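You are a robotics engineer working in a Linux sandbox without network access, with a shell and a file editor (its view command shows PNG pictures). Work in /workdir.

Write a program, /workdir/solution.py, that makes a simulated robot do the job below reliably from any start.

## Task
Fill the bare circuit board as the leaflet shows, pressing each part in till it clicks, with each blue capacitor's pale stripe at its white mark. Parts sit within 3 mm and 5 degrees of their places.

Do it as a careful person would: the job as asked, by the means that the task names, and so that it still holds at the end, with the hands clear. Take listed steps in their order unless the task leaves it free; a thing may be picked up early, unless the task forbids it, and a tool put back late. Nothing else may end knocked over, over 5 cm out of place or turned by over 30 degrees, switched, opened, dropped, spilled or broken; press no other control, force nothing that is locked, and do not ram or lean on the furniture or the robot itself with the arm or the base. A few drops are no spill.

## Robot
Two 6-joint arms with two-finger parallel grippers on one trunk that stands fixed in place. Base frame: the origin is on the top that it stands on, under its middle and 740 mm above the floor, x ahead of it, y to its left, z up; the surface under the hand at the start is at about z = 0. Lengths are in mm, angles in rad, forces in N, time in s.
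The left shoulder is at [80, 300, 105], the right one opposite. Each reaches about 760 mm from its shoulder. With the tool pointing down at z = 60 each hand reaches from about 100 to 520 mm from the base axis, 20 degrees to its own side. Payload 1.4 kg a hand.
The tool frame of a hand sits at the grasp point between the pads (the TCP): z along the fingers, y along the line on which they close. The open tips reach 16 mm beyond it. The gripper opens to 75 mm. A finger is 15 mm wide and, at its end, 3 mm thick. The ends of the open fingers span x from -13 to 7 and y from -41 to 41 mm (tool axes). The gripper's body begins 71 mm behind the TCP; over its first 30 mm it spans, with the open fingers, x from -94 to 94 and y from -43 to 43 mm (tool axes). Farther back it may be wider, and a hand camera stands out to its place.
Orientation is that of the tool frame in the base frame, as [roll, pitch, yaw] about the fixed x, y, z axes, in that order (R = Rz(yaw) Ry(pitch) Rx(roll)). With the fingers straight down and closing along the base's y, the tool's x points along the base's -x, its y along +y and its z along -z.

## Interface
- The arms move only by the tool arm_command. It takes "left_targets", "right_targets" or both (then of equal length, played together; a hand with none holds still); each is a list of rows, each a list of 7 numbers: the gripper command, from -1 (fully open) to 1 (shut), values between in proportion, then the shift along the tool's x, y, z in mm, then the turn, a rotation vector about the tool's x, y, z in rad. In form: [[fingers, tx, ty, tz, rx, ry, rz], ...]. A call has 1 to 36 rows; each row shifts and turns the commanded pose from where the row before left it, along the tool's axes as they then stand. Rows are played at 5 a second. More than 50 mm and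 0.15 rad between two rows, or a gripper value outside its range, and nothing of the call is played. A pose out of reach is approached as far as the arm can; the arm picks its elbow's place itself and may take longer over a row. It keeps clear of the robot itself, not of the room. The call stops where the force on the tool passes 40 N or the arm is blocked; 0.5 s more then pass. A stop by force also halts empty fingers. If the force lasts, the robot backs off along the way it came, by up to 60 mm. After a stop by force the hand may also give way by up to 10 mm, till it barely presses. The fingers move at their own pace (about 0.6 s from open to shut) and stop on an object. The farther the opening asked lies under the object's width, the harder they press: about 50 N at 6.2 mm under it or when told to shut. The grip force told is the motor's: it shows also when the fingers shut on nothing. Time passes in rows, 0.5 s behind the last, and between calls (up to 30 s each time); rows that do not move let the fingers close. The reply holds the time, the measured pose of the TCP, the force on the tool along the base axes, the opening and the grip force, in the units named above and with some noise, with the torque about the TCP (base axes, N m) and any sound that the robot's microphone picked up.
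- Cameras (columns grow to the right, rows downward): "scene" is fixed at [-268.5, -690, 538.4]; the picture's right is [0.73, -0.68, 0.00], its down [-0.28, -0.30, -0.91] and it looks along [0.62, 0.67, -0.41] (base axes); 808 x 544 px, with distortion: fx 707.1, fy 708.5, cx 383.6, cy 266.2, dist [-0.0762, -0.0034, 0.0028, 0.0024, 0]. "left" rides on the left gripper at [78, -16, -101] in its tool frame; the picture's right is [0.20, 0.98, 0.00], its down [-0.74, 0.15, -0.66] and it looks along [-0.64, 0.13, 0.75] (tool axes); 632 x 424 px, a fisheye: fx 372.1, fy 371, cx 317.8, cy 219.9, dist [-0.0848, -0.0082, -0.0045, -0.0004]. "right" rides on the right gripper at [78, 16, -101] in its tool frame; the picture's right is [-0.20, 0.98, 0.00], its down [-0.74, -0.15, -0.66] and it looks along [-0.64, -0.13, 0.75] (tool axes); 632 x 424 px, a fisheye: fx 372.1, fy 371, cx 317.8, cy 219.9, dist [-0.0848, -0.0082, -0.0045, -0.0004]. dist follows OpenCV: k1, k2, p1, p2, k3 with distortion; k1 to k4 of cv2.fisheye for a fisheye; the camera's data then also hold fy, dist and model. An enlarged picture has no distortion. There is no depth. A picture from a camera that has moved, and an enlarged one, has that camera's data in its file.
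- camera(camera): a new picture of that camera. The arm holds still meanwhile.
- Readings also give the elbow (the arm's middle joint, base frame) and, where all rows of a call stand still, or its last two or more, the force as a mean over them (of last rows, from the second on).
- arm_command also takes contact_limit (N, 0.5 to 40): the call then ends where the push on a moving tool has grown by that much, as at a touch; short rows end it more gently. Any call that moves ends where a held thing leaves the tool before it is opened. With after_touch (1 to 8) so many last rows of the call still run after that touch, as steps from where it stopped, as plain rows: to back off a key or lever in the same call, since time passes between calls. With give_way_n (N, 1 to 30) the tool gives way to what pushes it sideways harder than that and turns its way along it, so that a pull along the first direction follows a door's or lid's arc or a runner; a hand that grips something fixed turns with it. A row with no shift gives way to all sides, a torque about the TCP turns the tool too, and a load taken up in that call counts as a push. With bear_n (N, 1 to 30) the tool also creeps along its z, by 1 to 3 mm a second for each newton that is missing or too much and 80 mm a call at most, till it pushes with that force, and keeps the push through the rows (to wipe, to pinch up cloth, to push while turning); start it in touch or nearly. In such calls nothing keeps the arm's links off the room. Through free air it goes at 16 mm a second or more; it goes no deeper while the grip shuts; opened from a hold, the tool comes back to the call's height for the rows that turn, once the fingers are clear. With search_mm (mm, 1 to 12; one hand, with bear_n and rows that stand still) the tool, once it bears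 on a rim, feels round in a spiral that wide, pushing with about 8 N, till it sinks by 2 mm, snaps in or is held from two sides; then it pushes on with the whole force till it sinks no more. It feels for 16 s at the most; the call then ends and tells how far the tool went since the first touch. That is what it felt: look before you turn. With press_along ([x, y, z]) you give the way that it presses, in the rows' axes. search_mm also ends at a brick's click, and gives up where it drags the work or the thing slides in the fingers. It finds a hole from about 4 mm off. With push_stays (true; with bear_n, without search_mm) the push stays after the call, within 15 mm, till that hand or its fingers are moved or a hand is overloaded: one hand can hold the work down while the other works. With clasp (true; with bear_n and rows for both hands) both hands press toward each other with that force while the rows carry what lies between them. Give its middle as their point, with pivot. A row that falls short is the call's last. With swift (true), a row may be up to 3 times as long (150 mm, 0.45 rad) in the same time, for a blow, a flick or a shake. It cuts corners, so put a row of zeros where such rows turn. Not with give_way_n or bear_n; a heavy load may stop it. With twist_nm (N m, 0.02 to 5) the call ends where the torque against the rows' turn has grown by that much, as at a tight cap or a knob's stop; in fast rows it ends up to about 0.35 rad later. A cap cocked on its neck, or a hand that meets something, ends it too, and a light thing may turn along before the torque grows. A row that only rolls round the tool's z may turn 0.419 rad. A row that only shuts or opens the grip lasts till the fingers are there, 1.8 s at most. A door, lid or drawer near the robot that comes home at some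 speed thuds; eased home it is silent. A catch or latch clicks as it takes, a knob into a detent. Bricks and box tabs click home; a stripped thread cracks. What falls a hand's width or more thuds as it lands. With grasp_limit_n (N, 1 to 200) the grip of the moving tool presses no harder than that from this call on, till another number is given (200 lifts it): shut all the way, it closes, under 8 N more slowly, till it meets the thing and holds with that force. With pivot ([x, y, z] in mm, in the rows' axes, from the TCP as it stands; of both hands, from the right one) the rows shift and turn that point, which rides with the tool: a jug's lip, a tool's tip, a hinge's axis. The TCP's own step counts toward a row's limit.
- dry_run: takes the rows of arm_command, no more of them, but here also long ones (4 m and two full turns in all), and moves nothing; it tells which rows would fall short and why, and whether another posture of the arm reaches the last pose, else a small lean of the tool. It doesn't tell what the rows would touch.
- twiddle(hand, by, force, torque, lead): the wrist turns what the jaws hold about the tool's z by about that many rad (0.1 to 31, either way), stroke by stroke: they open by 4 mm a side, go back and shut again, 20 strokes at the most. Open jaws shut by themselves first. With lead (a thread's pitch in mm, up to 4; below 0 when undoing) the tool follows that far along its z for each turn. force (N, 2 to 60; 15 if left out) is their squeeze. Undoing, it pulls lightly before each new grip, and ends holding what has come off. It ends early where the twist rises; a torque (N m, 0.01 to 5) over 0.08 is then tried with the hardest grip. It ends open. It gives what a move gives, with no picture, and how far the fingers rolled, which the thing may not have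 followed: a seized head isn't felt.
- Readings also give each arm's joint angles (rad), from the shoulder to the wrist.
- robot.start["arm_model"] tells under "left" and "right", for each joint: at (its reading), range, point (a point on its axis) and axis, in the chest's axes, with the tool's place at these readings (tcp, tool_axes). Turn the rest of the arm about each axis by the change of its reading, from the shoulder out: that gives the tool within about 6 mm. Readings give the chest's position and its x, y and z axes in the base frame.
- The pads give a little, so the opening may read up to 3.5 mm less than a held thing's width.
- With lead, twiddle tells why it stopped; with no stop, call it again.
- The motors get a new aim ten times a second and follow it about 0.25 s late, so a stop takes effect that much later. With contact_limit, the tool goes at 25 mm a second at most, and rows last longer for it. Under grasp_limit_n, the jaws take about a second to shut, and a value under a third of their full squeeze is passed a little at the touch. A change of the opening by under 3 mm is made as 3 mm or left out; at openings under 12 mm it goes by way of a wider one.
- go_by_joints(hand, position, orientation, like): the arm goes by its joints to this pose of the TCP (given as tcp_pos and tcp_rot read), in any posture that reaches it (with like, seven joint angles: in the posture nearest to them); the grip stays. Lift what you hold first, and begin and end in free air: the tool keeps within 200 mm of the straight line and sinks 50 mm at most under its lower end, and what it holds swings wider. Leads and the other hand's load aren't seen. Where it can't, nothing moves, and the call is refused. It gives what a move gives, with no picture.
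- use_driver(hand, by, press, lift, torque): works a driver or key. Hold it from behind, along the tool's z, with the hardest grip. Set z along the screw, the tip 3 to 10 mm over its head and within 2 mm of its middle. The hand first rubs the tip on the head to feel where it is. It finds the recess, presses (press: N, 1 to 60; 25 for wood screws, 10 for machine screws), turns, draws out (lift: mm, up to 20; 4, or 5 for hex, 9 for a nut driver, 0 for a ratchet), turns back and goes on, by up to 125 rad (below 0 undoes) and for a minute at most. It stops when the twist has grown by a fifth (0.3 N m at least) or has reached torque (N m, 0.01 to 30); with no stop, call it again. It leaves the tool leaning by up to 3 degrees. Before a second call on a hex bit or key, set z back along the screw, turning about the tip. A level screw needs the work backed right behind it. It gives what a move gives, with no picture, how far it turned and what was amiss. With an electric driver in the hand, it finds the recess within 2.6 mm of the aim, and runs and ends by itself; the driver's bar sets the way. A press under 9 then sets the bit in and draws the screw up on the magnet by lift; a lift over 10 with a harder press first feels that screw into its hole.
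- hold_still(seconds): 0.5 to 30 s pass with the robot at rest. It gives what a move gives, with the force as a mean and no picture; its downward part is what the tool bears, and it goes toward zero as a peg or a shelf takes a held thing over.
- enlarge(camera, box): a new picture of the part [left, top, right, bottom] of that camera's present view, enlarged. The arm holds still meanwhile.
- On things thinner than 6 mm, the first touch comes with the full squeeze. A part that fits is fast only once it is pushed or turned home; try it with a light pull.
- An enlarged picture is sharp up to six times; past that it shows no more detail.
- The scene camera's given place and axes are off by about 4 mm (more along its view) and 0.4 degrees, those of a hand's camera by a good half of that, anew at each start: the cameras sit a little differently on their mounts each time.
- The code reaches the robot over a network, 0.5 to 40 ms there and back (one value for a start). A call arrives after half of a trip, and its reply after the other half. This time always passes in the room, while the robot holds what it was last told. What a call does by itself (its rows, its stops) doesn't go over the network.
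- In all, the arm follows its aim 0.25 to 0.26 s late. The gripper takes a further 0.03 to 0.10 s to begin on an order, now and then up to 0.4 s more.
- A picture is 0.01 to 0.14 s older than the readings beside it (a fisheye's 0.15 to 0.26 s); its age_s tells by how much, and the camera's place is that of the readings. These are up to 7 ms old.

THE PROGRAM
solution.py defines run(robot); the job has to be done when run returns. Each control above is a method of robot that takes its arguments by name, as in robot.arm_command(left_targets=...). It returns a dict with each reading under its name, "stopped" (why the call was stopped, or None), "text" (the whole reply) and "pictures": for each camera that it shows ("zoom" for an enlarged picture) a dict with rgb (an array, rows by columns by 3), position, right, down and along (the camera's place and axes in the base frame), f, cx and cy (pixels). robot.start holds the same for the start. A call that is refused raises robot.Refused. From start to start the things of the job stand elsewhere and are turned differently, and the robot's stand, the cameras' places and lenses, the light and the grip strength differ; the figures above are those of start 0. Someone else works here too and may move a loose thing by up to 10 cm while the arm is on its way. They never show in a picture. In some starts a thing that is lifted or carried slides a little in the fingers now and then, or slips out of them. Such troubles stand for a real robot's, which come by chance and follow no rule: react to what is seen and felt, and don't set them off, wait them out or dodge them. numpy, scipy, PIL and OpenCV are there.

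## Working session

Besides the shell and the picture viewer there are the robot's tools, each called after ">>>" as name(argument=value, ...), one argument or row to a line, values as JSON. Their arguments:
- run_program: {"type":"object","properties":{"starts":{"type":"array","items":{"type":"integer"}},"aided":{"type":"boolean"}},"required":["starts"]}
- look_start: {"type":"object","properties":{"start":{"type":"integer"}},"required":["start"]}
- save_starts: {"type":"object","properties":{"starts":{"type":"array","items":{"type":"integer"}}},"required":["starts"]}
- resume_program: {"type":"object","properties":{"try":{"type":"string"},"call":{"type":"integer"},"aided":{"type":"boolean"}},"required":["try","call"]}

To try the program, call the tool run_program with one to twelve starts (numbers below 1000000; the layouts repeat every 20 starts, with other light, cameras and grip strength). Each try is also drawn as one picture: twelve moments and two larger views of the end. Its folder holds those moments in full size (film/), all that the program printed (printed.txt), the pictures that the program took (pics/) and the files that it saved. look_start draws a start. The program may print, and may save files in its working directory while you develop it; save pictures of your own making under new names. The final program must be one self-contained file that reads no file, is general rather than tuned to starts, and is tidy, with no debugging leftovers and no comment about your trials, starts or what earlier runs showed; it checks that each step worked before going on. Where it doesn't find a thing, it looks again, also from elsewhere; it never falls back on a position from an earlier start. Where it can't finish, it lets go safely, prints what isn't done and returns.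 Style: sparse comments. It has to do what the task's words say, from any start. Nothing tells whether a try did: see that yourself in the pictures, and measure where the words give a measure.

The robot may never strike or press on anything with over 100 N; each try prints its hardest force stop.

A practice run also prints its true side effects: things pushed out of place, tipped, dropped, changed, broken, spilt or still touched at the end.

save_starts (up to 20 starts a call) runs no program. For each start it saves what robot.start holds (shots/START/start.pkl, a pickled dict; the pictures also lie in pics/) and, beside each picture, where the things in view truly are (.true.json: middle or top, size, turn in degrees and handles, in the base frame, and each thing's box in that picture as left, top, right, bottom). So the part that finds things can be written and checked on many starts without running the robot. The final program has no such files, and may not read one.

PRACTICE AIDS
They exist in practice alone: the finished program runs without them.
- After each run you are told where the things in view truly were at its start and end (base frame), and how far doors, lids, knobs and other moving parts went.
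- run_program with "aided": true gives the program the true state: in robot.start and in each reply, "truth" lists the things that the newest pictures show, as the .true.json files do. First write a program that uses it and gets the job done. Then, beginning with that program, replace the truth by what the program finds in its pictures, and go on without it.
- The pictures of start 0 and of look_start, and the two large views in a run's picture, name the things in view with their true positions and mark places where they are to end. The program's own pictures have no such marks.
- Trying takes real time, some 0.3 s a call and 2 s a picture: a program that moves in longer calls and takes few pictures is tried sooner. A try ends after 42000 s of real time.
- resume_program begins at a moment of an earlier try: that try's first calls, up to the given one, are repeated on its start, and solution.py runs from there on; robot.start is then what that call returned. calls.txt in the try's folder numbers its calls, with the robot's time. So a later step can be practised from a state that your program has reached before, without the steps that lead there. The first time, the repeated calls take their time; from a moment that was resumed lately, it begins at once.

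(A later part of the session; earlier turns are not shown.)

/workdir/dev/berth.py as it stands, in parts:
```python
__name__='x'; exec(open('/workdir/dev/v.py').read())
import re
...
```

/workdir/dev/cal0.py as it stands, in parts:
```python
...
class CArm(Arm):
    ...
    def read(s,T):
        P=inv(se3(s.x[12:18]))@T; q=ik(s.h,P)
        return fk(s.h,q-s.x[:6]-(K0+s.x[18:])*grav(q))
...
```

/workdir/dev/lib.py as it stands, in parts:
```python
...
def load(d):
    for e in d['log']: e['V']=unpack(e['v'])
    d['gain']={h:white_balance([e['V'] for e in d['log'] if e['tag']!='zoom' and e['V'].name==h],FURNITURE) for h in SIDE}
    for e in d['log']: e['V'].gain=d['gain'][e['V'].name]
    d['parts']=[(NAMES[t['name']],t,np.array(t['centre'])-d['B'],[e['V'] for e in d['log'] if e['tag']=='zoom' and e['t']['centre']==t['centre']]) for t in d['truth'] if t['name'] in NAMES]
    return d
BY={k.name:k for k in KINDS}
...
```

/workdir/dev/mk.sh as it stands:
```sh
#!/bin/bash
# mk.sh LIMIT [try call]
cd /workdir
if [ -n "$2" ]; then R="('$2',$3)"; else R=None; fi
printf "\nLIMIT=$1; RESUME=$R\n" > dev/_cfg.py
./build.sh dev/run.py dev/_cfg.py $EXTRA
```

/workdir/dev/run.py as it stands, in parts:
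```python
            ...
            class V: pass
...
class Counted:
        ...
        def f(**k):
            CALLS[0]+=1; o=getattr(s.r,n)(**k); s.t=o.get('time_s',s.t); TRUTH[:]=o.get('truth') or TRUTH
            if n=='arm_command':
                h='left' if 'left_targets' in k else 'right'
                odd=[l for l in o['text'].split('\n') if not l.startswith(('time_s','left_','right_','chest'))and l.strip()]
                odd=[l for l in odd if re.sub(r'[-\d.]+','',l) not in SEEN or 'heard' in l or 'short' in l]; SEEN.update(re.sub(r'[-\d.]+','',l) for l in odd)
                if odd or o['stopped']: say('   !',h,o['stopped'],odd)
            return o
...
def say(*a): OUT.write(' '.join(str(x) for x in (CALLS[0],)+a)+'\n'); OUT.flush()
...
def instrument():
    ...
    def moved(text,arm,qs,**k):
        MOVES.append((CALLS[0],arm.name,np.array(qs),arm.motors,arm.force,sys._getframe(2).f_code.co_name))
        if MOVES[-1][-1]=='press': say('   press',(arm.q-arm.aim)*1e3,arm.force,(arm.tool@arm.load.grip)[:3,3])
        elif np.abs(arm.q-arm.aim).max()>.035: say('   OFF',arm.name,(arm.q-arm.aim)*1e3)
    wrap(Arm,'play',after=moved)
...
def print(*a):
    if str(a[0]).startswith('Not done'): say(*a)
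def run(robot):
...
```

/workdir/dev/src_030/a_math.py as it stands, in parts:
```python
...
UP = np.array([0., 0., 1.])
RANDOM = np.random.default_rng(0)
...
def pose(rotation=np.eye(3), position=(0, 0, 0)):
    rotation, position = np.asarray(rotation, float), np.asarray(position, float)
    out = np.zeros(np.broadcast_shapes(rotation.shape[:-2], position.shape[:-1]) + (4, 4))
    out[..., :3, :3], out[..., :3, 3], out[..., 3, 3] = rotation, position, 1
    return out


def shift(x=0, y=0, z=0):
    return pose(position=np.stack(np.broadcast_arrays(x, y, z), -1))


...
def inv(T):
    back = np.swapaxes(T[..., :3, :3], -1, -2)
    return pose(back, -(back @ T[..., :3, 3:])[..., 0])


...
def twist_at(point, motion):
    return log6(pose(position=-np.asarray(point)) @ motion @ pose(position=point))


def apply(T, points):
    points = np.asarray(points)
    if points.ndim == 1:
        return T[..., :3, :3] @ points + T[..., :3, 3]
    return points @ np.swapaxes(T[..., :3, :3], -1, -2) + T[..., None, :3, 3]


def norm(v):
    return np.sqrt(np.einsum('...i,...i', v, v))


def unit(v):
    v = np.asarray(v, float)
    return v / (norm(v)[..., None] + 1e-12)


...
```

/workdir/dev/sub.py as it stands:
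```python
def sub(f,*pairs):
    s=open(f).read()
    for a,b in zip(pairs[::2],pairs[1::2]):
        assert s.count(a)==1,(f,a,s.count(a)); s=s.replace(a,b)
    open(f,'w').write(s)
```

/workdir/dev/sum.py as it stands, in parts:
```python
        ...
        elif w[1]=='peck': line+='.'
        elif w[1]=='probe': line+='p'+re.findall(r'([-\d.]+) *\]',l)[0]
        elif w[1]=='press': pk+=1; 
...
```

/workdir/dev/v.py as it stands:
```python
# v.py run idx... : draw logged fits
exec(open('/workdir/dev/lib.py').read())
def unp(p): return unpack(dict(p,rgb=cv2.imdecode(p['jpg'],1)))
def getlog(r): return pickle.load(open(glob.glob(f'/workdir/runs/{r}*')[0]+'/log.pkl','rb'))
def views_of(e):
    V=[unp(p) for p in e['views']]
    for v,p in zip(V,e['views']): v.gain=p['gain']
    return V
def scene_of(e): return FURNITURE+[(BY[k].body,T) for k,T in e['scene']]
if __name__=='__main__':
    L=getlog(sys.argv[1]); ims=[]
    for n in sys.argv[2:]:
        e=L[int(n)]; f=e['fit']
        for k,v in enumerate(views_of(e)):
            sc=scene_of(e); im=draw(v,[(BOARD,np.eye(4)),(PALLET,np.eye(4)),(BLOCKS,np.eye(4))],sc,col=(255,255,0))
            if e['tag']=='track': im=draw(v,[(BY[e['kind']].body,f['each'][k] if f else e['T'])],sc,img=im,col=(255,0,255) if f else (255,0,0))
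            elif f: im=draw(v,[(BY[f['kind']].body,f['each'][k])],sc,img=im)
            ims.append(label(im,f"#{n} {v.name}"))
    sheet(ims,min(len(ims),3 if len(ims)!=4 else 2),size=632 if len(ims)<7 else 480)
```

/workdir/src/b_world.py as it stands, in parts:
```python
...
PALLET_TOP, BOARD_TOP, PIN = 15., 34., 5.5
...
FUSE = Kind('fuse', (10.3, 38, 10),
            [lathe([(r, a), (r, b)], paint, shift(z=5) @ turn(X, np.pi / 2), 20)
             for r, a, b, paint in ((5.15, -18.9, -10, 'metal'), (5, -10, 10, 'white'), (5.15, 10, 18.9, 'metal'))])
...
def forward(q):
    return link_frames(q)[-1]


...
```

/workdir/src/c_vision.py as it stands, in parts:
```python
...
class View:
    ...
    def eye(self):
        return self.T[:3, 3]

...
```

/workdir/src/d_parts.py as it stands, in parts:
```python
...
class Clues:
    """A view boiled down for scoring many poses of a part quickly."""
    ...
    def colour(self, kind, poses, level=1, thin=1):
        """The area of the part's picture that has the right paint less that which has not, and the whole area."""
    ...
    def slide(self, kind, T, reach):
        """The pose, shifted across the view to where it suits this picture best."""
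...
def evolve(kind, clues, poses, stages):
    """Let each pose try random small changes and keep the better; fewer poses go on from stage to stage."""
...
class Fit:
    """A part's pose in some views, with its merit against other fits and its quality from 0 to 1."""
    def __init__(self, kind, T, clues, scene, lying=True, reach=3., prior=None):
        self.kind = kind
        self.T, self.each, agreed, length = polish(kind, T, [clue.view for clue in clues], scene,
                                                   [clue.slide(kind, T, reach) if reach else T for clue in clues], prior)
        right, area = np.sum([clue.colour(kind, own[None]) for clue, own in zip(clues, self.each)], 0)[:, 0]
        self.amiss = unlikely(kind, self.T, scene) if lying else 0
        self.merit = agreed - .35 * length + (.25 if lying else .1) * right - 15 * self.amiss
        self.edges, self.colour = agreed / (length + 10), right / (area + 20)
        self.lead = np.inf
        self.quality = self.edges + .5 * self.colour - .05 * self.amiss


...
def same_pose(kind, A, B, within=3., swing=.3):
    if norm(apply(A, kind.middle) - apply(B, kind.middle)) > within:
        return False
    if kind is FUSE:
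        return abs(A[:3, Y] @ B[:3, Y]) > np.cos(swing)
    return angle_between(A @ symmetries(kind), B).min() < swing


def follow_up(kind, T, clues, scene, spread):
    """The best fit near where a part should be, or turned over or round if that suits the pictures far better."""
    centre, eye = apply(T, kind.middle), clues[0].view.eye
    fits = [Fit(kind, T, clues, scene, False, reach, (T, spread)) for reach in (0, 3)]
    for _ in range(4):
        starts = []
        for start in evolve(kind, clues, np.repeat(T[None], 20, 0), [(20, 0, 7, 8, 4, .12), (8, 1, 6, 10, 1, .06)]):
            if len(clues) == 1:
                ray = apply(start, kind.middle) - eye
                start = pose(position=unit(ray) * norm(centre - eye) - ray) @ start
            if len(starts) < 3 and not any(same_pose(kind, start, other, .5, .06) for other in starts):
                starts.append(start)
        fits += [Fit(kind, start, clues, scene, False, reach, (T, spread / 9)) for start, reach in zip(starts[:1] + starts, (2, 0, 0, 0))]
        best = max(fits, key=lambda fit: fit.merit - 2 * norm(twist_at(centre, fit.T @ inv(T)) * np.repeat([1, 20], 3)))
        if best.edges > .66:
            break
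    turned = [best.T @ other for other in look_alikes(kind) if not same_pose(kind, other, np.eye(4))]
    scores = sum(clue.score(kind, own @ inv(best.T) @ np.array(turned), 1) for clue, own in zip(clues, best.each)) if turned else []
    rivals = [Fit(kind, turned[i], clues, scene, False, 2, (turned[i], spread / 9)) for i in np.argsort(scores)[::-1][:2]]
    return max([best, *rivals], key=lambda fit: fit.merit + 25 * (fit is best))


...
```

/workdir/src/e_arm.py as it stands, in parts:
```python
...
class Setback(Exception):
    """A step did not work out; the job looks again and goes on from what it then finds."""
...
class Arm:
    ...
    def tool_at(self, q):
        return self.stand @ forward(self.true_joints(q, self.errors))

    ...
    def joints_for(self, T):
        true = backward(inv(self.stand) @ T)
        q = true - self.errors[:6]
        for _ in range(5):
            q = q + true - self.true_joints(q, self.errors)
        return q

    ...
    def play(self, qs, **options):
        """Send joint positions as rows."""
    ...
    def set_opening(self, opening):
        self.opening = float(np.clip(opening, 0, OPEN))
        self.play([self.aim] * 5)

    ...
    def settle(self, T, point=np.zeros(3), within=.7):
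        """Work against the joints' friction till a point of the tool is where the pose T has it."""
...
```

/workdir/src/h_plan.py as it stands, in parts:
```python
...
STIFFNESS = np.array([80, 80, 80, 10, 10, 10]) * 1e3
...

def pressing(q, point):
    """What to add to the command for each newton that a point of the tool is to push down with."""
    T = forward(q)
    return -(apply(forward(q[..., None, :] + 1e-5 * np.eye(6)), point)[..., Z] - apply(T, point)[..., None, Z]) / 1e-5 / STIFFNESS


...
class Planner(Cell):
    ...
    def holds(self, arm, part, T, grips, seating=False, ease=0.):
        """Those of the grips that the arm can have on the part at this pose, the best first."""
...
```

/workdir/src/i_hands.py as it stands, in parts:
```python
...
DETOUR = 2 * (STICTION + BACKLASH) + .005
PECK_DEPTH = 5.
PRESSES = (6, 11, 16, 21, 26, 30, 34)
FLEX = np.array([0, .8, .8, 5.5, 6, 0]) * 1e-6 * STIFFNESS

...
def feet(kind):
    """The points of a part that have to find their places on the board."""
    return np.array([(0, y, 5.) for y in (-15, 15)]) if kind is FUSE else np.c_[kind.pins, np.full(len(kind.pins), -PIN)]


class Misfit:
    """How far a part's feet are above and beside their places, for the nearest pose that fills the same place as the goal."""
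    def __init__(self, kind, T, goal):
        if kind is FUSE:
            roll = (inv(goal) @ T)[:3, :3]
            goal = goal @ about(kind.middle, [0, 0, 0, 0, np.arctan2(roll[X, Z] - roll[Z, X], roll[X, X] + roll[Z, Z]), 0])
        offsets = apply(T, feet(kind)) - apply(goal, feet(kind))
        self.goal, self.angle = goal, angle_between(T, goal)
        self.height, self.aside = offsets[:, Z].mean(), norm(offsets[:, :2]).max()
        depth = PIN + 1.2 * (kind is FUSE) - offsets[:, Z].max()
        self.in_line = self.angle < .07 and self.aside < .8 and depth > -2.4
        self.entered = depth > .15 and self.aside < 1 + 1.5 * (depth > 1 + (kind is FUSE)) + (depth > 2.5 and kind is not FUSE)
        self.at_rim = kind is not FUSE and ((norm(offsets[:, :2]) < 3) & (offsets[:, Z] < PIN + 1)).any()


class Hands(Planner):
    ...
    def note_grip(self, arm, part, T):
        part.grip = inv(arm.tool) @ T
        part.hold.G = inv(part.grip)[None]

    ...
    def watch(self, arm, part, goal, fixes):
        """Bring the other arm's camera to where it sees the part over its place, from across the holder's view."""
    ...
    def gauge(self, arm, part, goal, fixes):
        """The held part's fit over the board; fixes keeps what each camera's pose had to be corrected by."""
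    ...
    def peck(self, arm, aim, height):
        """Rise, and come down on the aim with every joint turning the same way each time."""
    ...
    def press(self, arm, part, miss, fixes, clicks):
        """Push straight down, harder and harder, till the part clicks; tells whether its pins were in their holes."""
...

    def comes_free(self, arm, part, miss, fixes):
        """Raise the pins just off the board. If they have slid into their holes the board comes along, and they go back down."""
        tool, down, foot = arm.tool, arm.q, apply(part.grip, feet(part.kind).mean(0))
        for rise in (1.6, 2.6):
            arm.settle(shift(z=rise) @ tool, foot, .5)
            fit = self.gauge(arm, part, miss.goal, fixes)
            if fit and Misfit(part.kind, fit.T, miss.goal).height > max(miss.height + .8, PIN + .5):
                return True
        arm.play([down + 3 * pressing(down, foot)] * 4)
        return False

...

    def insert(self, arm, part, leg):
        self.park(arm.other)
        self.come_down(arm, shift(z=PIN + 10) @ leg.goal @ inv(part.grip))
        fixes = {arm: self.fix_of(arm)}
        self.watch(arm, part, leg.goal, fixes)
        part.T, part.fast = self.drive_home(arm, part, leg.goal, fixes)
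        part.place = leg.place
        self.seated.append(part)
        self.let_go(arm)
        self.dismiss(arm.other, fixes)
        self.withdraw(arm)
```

View /workdir/a.png

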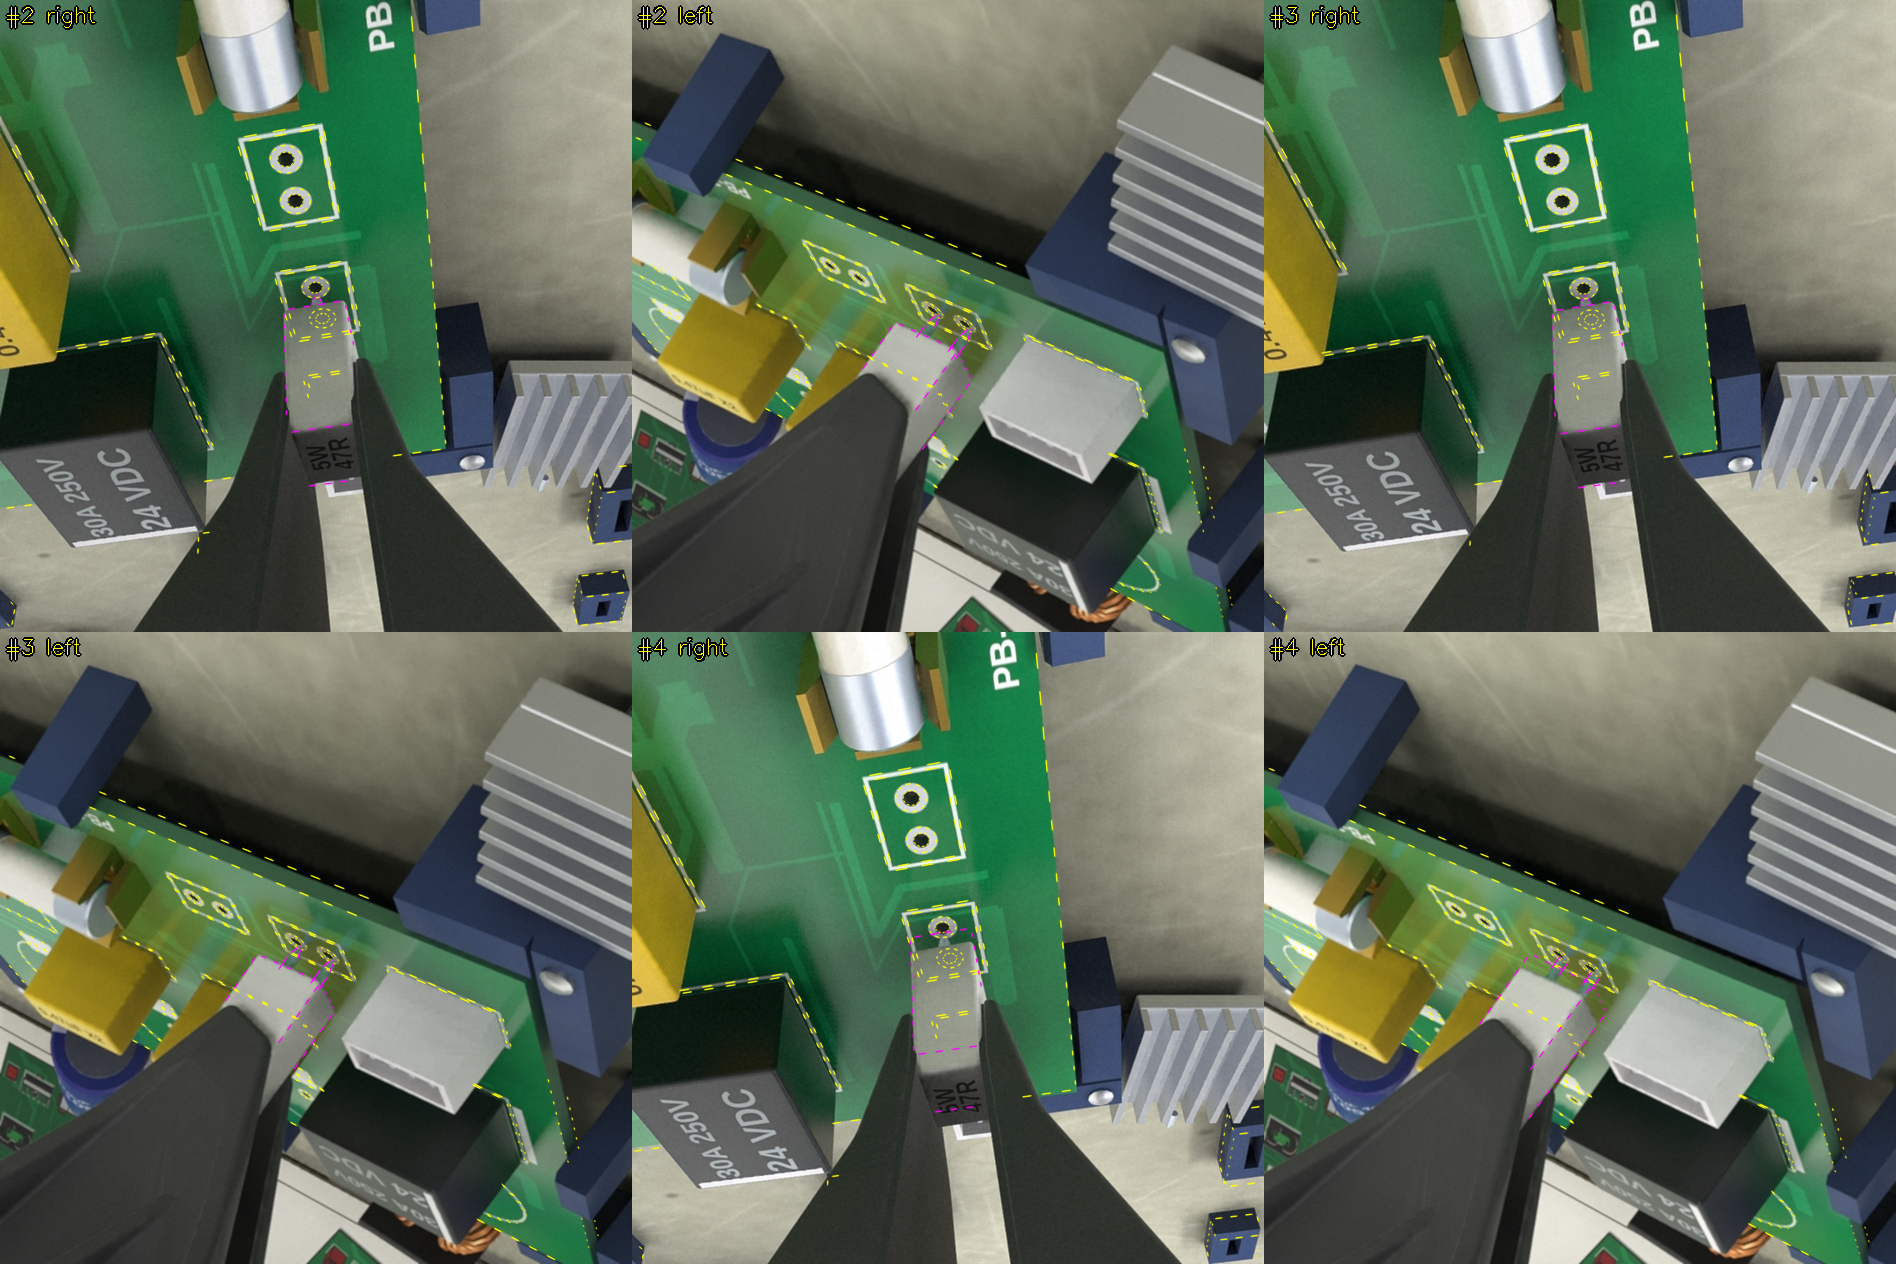

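```bash
cd /workdir
cat > dev/cands.py <<'E'
__name__='x'; exec(open('/workdir/dev/v.py').read())
cv2.setNumThreads(1)
def parts_of(kind,f,clues):
    right,area=np.sum([c.colour(kind,own[None]) for c,own in zip(clues,f.each)],0)[:,0]
    rest=f.merit-.1*right; length=(rest-10*f.edges)/(f.edges-.35) if abs(f.edges-.35)>1e-6 else 0
    return rest+.35*length,length,right,area
for r in sys.argv[1:]:
  L=getlog(r); R=[]; seq=0; last=None
  for n,e in enumerate(L):
    if e['tag']=='sight' and L[n-1]['tag']=='track' and len(L[n-1]['views'])==1: seq+=1
    if e['tag']!='track' or not e['fit'] or len(e['views'])!=2: continue
    if abs(np.linalg.eigvalsh(e['spread'][:3,:3])[2]-1/.64)>.01: continue
    kind=BY[e['kind']]
    if kind is FUSE: continue
    sc=scene_of(e); V=views_of(e); T=e['T']; c=apply(T,kind.middle); clues=[Clues(v,sc,c) for v in V]; spread=e['spread']
    fits=[Fit(kind,T,clues,sc,False,reach,(T,spread)) for reach in (0,3)]; rounds=[0,0]
    for k in range(4):
        starts=[]
        for start in evolve(kind,clues,np.repeat(T[None],20,0),[(20,0,7,8,4,.12),(8,1,6,10,1,.06)]):
            if len(starts)<3 and not any(same_pose(kind,start,o,.5,.06) for o in starts): starts.append(start)
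        new=[Fit(kind,s,clues,sc,False,reach,(T,spread/9)) for s,reach in zip(starts[:1]+starts,(2,0,0,0))]; fits+=new; rounds+=[k]*len(new)
    R.append(dict(run=r,n=n,seq=seq,kind=kind.name,T=inv(V[0].T)@T,poses=np.array([inv(V[0].T)@f.each[0] for f in fits]),terms=np.array([parts_of(kind,f,clues) for f in fits]),rounds=np.array(rounds)))
  pickle.dump(R,open(f'/tmp/cands_{r}.pkl','wb'))
E
(OMP_NUM_THREADS=1 python dev/cands.py 030_start101 029_start46 033_start100 029_start47 > /tmp/r1.txt 2>&1 &) ; OMP_NUM_THREADS=1 python dev/cands.py 030_start102 030_start103 029_start29 > /tmp/r2.txt 2>&1; sleep 30; cat /tmp/r1.txt /tmp/r2.txt | tail; ls /tmp/cands*; sed -n '51,108p' src/d_parts.py
```

```text
/tmp/cands_029_start29.pkl
/tmp/cands_029_start46.pkl
/tmp/cands_029_start47.pkl
/tmp/cands_030_start101.pkl
/tmp/cands_030_start102.pkl
/tmp/cands_030_start103.pkl
/tmp/cands_033_start100.pkl
class Clues:
    """A view boiled down for scoring many poses of a part quickly."""

    def __init__(self, view, scene, point):
        self.view, scale = view, view.scale(point)
        self.step = max(scale / 2.2, 1.)
        odds, depth, known = paint_odds(view, scene, self.step)
        self.depth = ndimage.minimum_filter(depth, 2)
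        tone = np.log(sample(view.blurred(.55 * self.step), pixel_grid(view, self.step).reshape(*depth.shape, 2)) + 40)
        du, dv = np.gradient(tone, axis=(0, 1))
        tensor = np.stack([(dv * dv).sum(-1), -2 * (du * dv).sum(-1), (du * du).sum(-1)], -1)
        tensor /= tensor[..., :1] + tensor[..., 2:] + .05 ** 2
        odds['print'] = 5 * (blur(tensor[..., 0] + tensor[..., 2], 1.5) - .45)
        colours = np.stack([np.where(known, odds[p], np.minimum(odds[p], .2)) if p in odds else 0 * depth for p in PAINTS], -1)
        self.levels = [(blur(colours, sigma).reshape(-1, len(PAINTS)), blur(tensor, sigma).reshape(-1, 3) * gain)
                       for sigma, gain in ((2.4, 2.), (.9, 1.2))]

    def cells(self, local):
        pixels = (self.view.project_local(local) + .5) / self.step
        u, v = (np.clip(pixels[..., k], 0, self.depth.shape[k] - 1).astype(np.int32) for k in (0, 1))
        cells = u * self.depth.shape[1] + v
        inside = (np.abs(pixels[..., 0] - u) < 1) & (np.abs(pixels[..., 1] - v) < 1)
        return cells, inside & (norm(local) < self.depth.ravel()[cells] + 3), pixels

    def colour(self, kind, poses, level=1, thin=1):
        """The area of the part's picture that has the right paint less that which has not, and the whole area."""
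        points, normals, area, paints = kind.body.skin
        seen = (inv(self.view.T) @ poses).astype(np.float32)
        local = apply(seen, np.float32(points[::thin]))
        facing = -np.einsum('nmi,nmi->nm', unit(local), np.float32(normals[::thin]) @ np.swapaxes(seen[:, :3, :3], 1, 2))
        cells, shown, _ = self.cells(local)
        weight = np.maximum(facing, 0) * shown * (area * thin) * (paints[::thin] != 'other')
        return (weight * self.levels[level][0][cells, [PAINTS.index(p) for p in paints[::thin]]]).sum(1), weight.sum(1)

    def score(self, kind, poses, level):
        thin = 1 + len(kind.body.edges) // 350
        edges = np.float32(kind.body.edges[::thin])
        seen = (inv(self.view.T) @ poses).astype(np.float32)
        eye = inv(seen)[:, :3, 3]
        a, b = (eye @ edges[:, k:k + 3].T - (edges[:, k:k + 3] * edges[:, :3]).sum(1) for k in (6, 9))
        which, edge = np.nonzero((a * b < 0) | (edges[:, 13] > 0) & (a > 0) & (b > 0))
        local = np.einsum('nij,nj->ni', seen[which, :3, :3], edges[edge, :3]) + seen[which, :3, 3]
        cells, shown, pixels = self.cells(local)
        along = np.einsum('nij,nj->ni', seen[which, :3, :3], edges[edge, 3:6])
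        run = (self.view.project_local(local + along) + .5) / self.step - pixels
        (u, v), tensor = unit(run).T, self.levels[level][1][cells]
        response = np.minimum(tensor[:, 0] * u * u + tensor[:, 1] * u * v + tensor[:, 2] * v * v, 1) - .35
        lines = np.bincount(which, response * shown * edges[edge, 12] * norm(run) / 2.2 * thin, len(poses))
        return self.colour(kind, poses, level, 2)[0] + 2.5 * lines

    def slide(self, kind, T, reach):
        """The pose, shifted across the view to where it suits this picture best."""
        ray = unit(apply(T, kind.middle) - self.view.eye)
        right = unit(np.cross(self.view.T[:3, Y], ray))
        steps = grid(*[np.linspace(-reach, reach, 9)] * 2)
        poses = pose(position=steps @ [right, np.cross(ray, right)]) @ T
        return poses[np.argmax(self.score(kind, poses, 1) - 20 * (norm(steps) / reach) ** 2)]
```

```bash
cd /workdir; cat > dev/cands2.py <<'E'
__name__='x'; exec(open('/workdir/dev/v.py').read())
np.set_printoptions(precision=1,suppress=True)
S={}
for f in glob.glob('/tmp/cands_*.pkl'):
    for g in pickle.load(open(f,'rb')): S.setdefault((g['run'],g['seq']),[]).append(g)
def merit(g,w,c=.35): a,l,r,_=g['terms'].T; return a-c*l+w*r
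G=[]
for key,gs in S.items():
    if len(gs)<3: continue
    kind=BY[gs[0]['kind']]; P=np.r_[feet(kind),[kind.middle*2]]
    for g in gs: g['pts']=apply(g['poses'],P)
    for k,g in enumerate(gs):
        near=gs[max(k-3,0):k+4]; allp=np.concatenate([h['pts'] for h in near])
        tot=sum(np.max(merit(h,.2)-merit(h,.2).max()-40*np.clip(norm(allp[:,None]-h['pts']).max(-1)-.5,0,1.5),1) for h in near)
        true=allp[tot.argmax()]; g['err']=norm(g['pts']-true)[:,:-1].max(-1)
        g['jump']=norm(twist_at(apply(g['T'],kind.middle),g['poses']@inv(g['T']))*np.repeat([1,20],3)); g['first']=k==0; G.append(g)
print(len(G))
for rounds in (0,3):
  for w in (.1,.2,.3,.5):
    row=[]
    for pen in (2,4,8):
        E=np.array([g['err'][np.argmax(np.where(g['rounds']<=rounds,merit(g,w)-pen*g['jump'],-1e9))] for g in G]); F=np.array([g['first'] for g in G])
        row.append(f"pen{pen}: first {(E[F]>.8).sum():2d} {(E[F]>1.5).sum():2d} later {(E[~F]>.8).sum():2d} {(E[~F]>1.5).sum():2d}")
    print(rounds,w,' | '.join(row))
E
python dev/cands2.py
```

```text
298
0 0.1 pen2: first  7  4 later 11  6 | pen4: first  7  4 later  8  4 | pen8: first  6  4 later  7  4
0 0.2 pen2: first  7  4 later 11  5 | pen4: first  7  4 later  8  4 | pen8: first  7  4 later  7  4
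0 0.3 pen2: first  7  4 later 11  6 | pen4: first  7  4 later  8  4 | pen8: first  7  4 later  6  3
0 0.5 pen2: first  6  3 later 16 10 | pen4: first  7  4 later 12  6 | pen8: first  7  4 later  8  4
3 0.1 pen2: first  6  4 later 12  8 | pen4: first  6  4 later 10  5 | pen8: first  5  3 later  7  4
3 0.2 pen2: first  6  4 later 11  6 | pen4: first  6  4 later  9  4 | pen8: first  6  4 later  7  4
3 0.3 pen2: first  5  3 later 14  9 | pen4: first  6  4 later 13  9 | pen8: first  6  4 later  6  2
3 0.5 pen2: first  6  4 later 20 16 | pen4: first  7  5 later 15 10 | pen8: first  7  5 later 10  5
```

```bash
cd /workdir; python - <<'E'
exec(open('dev/sub.py').read())
sub('src/d_parts.py',"(.25 if lying else .1) * right","(.25 if lying else .2) * right",
"key=lambda fit: fit.merit - 2 * norm(twist_at(centre, fit.T @ inv(T)) * np.repeat([1, 20], 3)))",
"key=lambda fit: fit.merit - 4 * norm(twist_at(centre, fit.T @ inv(T)) @ np.linalg.cholesky(spread)))")
sub('src/h_plan.py',
'''def pressing(q, point):
    """What to add to the command for each newton that a point of the tool is to push down with."""
    T = forward(q)
    return -(apply(forward(q[..., None, :] + 1e-5 * np.eye(6)), point)[..., Z] - apply(T, point)[..., None, Z]) / 1e-5 / STIFFNESS
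''','''def pressing(q, point, force=-UP):
    """What to add to the command for a point of the tool to push with this force."""
    return (apply(forward(q[..., None, :] + 1e-5 * np.eye(6)), point) - apply(forward(q), point)[..., None, :]) @ force / 1e-5 / STIFFNESS
''')
s=open('src/i_hands.py').read()
a=s.index('    def comes_free('); b=s.index('    def insert(')
s=s[:a]+'''    def slide(self, arm, part, T, miss):
        """Draw the pins over the board towards their holes, harder and harder, till they sink in or have passed them."""
        foot, start = apply(part.grip, feet(part.kind).mean(0)), arm.tool
        target = miss.goal @ inv(T) @ start
        begin, end = apply(start, foot), apply(target, foot) + PIN * UP
        way, pull = unit((end - begin) * (1, 1, 0)), np.zeros(3)
        base = arm.joints_for(pose(position=begin - apply(target, foot)) @ target)
        for _ in range(9):
            push = pressing(base, foot, pull - BEARING * UP)
            arm.play([base + push] * 2)
            left = end - apply(arm.tool_at(arm.q - push * FLEX), foot)
            if left[Z] > 1 or left @ way < -1:
                break
            pull += .6 * unit(left * (1, 1, 0) + 1.5 * way)
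        arm.play([arm.q + BEARING * pressing(base, foot)] * 2)

    def comes_free(self, arm, part, miss, fixes):
        """Raise the pins just off the board. If they stick at their holes the board comes along, and they go back down."""
        tool, down, foot = arm.tool, arm.q, apply(part.grip, feet(part.kind).mean(0))
        for rise in (1.6, 2.6):
            arm.settle(shift(z=rise) @ tool, foot, .5)
            fit = self.gauge(arm, part, miss.goal, fixes)
            if fit and Misfit(part.kind, fit.T, miss.goal).height > max(miss.height + .8, PIN + .5):
                return True
        arm.play([down + BEARING * pressing(down, foot)] * 4)
        return False

    def drive_home(self, arm, part, goal, fixes):
        """Set the part down lightly, see by how much it misses, and try again till it can be pressed in."""
        kind, clicks, pecks, forced, slides, fit = part.kind, arm.clicks, 0, 0, 0, None
        aim = arm.joints_for(inv(fixes[arm]) @ shift(z=PIN + 1) @ goal @ inv(part.grip))
        self.peck(arm, aim, PIN + 9)
        landed = arm.q
        while True:
            fit = self.gauge(arm, part, goal, fixes) or forced and fit
            if not fit:
                self.watch(arm, part, goal, fixes)
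                fit = self.gauge(arm, part, goal, fixes)
            if not fit:
                raise Setback(f'the {kind.name} was not seen over its place')
            self.note_grip(arm, part, inv(fixes[arm]) @ fit.each[0])
            miss, tool = Misfit(kind, fit.T, goal), arm.tool
            goal = miss.goal
            if miss.entered and forced:
                if forced > 2 and miss.height < .5 or forced > 5:
                    return fit.T, miss.height < .5
                # A part that is held askew jams; let go for a moment, it settles into its holes.
                arm.set_opening(max(arm.width + 6, 12))
                arm.set_opening(0)
            scatter = .06 * max(pecks - 4, 0)
            if miss.entered or miss.in_line and not forced or arm.clicks > clicks:
                entered = self.press(arm, part, miss, fixes, clicks)
                if arm.clicks > clicks:
                    return goal, True
                if entered:
                    forced += 1
                    self.watch(arm, part, goal, fixes)
                    continue
                scatter = .5
            if miss.at_rim and slides < 8 and (slides % 3 < 2 and miss.near or not self.comes_free(arm, part, miss, fixes)):
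                self.slide(arm, part, fit.T, miss)
                slides += 1
                continue
            if pecks == 12:
                self.mishaps.append((arm, arm.tool))
                raise Setback(f'the {kind.name} did not go into its place')
            if miss.angle > .4 or not len(self.holds(arm, part, goal, part.hold, True, 2)):
                raise Setback(f'the {kind.name} has shifted in the fingers')
            motion = shift(*RANDOM.normal(0, scatter, 2), miss.height) @ goal @ inv(fit.T)
            aim = aim + (arm.joints_for(motion @ tool) - landed) * (1 if pecks < 2 else .75)
            above = Misfit(kind, arm.tool_at(aim) @ inv(tool) @ fit.T, goal).height
            aim = arm.joints_for(shift(z=(PIN - PECK_DEPTH if miss.aside < 6 else PIN + 1) - above) @ arm.tool_at(aim))
            self.peck(arm, aim, miss.height)
            landed, pecks, forced, slides = arm.q, pecks + 1, 0, 0

'''+s[b:]
s=s.replace("PECK_DEPTH = 5.\n","PECK_DEPTH = 5.\nBEARING = 3.\n")
s=s.replace("        self.at_rim = kind","        self.near = self.angle < .07 and self.aside < 2.8\n        self.at_rim = kind")
open('src/i_hands.py','w').write(s)
sub('dev/run.py',"        elif np.abs(arm.q-arm.aim).max()>.035:","""        elif MOVES[-1][-1]=='slide':
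            L=sys._getframe(2).f_locals; say('   slide',L['pull'],apply(arm.tool_at(arm.q-L['push']*FLEX),L['foot'])-L['end'],arm.force)
        elif np.abs(arm.q-arm.aim).max()>.035:""")
E
EXTRA=dev/mid.py dev/mk.sh 1 030_start100 529; python -c "import solution"
```

```text
(no output)
```

>>> resume_program(
  try="030_start100",
  call=529,
  aided=true,
)

```text
start 100: the program ran to its end; ended at 1137 s after 35 calls; force stops 0; side effects: none; picture: runs/034_start100/film.png
truly, at the start (base frame, mm): cartridge fuse middle [470.0, -222.0, 20.0], turned 106.0 degrees; white header middle [179.0, 164.0, 20.0], turned -83.0 degrees; red header middle [153.0, -103.0, 9.0], turned -90.0 degrees; film capacitor middle [316.0, 172.0, 21.0], turned 111.0 degrees; film capacitor middle [314.0, -300.0, 21.0], turned -101.0 degrees; power relay middle [214.0, 109.0, 29.0], turned 132.0 degrees; cement resistor middle [211.0, -85.0, 20.0], turned 135.0 degrees; cement resistor middle [140.0, 126.0, 5.0], turned 166.0 degrees; finned rectifier middle [263.0, 37.0, 23.0], turned -13.0 degrees; ring choke middle [462.0, -33.0, 25.0], turned -112.0 degrees; electrolytic capacitor middle [408.0, 144.0, 31.0], turned 47.0 degrees; electrolytic capacitor middle [474.0, 65.0, 31.0], turned 9.0 degrees; electrolytic capacitor middle [472.0, -164.0, 31.0], turned -116.0 degrees; electrolytic capacitor middle [465.0, -339.0, 31.0], turned -137.0 degrees; bare board middle [353.0, -70.0, 38.0], turned -90.0 degrees; board kit pallet middle [443.0, -70.0, 20.0], turned -90.0 degrees
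truly, at the end (base frame, mm): cartridge fuse middle [307.0, -83.0, 42.0], turned 90.0 degrees; white header middle [307.0, 7.0, 37.0], turned 90.0 degrees; red header middle [307.0, -155.0, 37.0], turned 90.0 degrees; film capacitor middle [349.0, -89.0, 41.0], turned 90.0 degrees; film capacitor middle [349.0, -49.0, 41.0], turned -90.0 degrees; power relay middle [349.0, -2.0, 41.0], turned -90.0 degrees; cement resistor middle [307.0, -21.0, 43.0], turned -90.0 degrees; cement resistor middle [140.0, 126.0, 5.0], turned 166.0 degrees; finned rectifier middle [263.0, 37.0, 23.0], turned -13.0 degrees; ring choke middle [462.0, -33.0, 25.0], turned -112.0 degrees; electrolytic capacitor middle [408.0, 144.0, 31.0], turned 47.0 degrees; electrolytic capacitor middle [474.0, 65.0, 31.0], turned 9.0 degrees; electrolytic capacitor middle [472.0, -164.0, 31.0], turned -116.0 degrees; electrolytic capacitor middle [465.0, -339.0, 31.0], turned -137.0 degrees; bare board middle [353.0, -71.0, 38.0], turned -90.0 degrees; board kit pallet middle [443.0, -70.0, 20.0], turned -90.0 degrees
7 seated 564 calls 5 s cpu
```

```bash
cd /workdir; cat runs/034_start100/trace.txt | grep -v "fit #" | cut -c1-200 | head -60
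```

```text
529 plan resistor 0.7 r 0.9 1s
529  insert t=0
530    sight #0 right [-0.2 -0.1  0.2 -0.  -0.   0.2] [-0.2 -0.1  0.2]
531    sight #1 left [-0.2 -0.7 -0.3  0.1 -0.  -0. ] [-0.2 -0.7 -0.3]
533   peck [0.1 1.5 5.9] [0.  1.5 5.9] [0.  0.2 0.4]  2 T(-46.0 52.0 49.0) tilt 1
534    ! right None ["right joints allow a turn about the tool's z of: [2.967, -1.222]"]
534    slide [0. 0. 0.] [0.2 1.6 0.6] [1.7 1.  4.7]
535    slide [-0.  -0.6  0. ] [0.2 1.5 0.5] [-0.4  1.2  2.8]
536    slide [-0.1 -1.2  0. ] [-0.1  1.2  0.2] [1.3 1.6 2.7]
537    slide [-0.1 -1.8  0. ] [0.1 0.3 0.2] [0.3 2.2 3. ]
538    slide [-0.1 -2.4  0. ] [-0.2 -0.4  0.3] [1.4 3.  3.2]
539    slide [-0.1 -3.   0. ] [-0.6 -0.8  0.3] [0.4 3.2 4.8]
540    slide [ 0.3 -3.5  0. ] [-0.1 -1.5  0. ] [-1.1  2.7  2.6]
541    slide [ 0.3 -3.5  0. ] [0.4 1.4 0.5] [0.9 1.4 4.5]
543   peck [-0.   1.3  5.7] [0.1 1.3 5.7] [ 0.2  0.1 -0.7]  2 T(-46.0 52.0 49.0) tilt 1
544    slide [0. 0. 0.] [0.4 1.8 0.7] [0.1 0.4 4.9]
545    slide [-0.1 -0.6  0. ] [0.5 1.5 0.6] [-0.5  0.1  2.1]
546    slide [-0.2 -1.2  0. ] [0.3 1.4 0.7] [0.7 1.9 2.4]
547    slide [-0.2 -1.8  0. ] [-0.1  1.1  0.3] [0.1 0.4 2.6]
548    slide [-0.2 -2.4  0. ] [-0.4  1.1  0.4] [-0.7  3.   4.6]
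549    slide [-0.1 -3.   0. ] [-0.8  0.5  0.5] [0.4 2.9 3.6]
550    slide [ 0.1 -3.5  0. ] [-1.   0.5  0.4] [0.2 3.4 4.7]
551    slide [ 0.4 -4.1  0. ] [-0.3 -0.3  0.4] [-0.2  2.2  4.8]
552    slide [ 0.5 -4.6  0. ] [-0.3 -2.2 -0. ] [-0.6  4.5  3.3]
553    slide [ 0.5 -4.6  0. ] [0.8 0.8 0.2] [0.4 0.1 3. ]
555   peck [ 0.1 -0.9  5.2] [ 0.1 -0.9  5.1] [-0.6  0.1 -0.6] IN 2 T(-46.0 50.0 48.0) tilt 1
556    press [  0.  -26.5 -20.7 -25.2   5.1  -0.4] [-0.3  0.1  5.9] [-46.1  47.4  37.9]
557    press [  0.  -50.4 -37.  -50.5  10.6  -4.6] [ 1.   0.9 10.3] [-46.8  47.1  36.8]
558    ! left None ["left joints allow a turn about the tool's z of: [2.094, -2.094]"]
559    press [  0.9 -69.7 -58.3 -68.9  17.8  -6.5] [ 0.2  2.2 14.5] [-48.2  46.4  35.5]
560    press [  1.7 -90.9 -69.1 -92.6  26.9  -4.8] [-0.1  2.  20.5] [-49.9  45.2  31.9]
561    ! right None ['heard: snap']
561    press [   3.6 -113.6  -86.9 -106.7   35.6   -4. ] [-0.4  4.9 25. ] [-51.3  44.6  28.1]
562    press [  0.  -10.8  -6.3 -13.9  -5.5  -2.8] [0.3 1.9 2.8] [-46.5  49.   33.6]
563    width right 14.9 15.1
```

```bash
cd /workdir; python - <<'E'
exec(open('dev/sub.py').read())
sub('src/i_hands.py',
"def slide(self, arm, part, T, miss):","def slide(self, arm, part, T, miss, hardest):",
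"""        for _ in range(9):
            push = pressing(base, foot, pull - BEARING * UP)
            arm.play([base + push] * 2)
            left = end - apply(arm.tool_at(arm.q - push * FLEX), foot)
            if left[Z] > 1 or left @ way < -1:
                break
            pull += .6 * unit(left * (1, 1, 0) + 1.5 * way)
""","""        for _ in np.arange(0, hardest, .4):
            push = pressing(base, foot, pull - BEARING * UP)
            arm.play([base + push] * 2)
            # The pads and the joints' play give, so the readings run ahead of the pins.
            left = end - apply(arm.tool_at(arm.q - push * FLEX), foot) + .6 * pull
            if left[Z] > 1 or left @ way < -.8:
                break
            pull += .4 * unit(left * (1, 1, 0) + 1.5 * way)
""",
"self.slide(arm, part, fit.T, miss)","self.slide(arm, part, fit.T, miss, 3 + .6 * slides)",
"slides < 8 and","slides < 7 and")
sub('dev/sum.py',"        elif w[1]=='probe'","        elif w[1]=='lift': line+='^'\n        elif w[1]=='slide': line+='' if line.endswith('s') else 's'\n        elif w[1]=='probe'")
E
dev/mk.sh 0; python -c "import solution"
```

```text
(no output)
```

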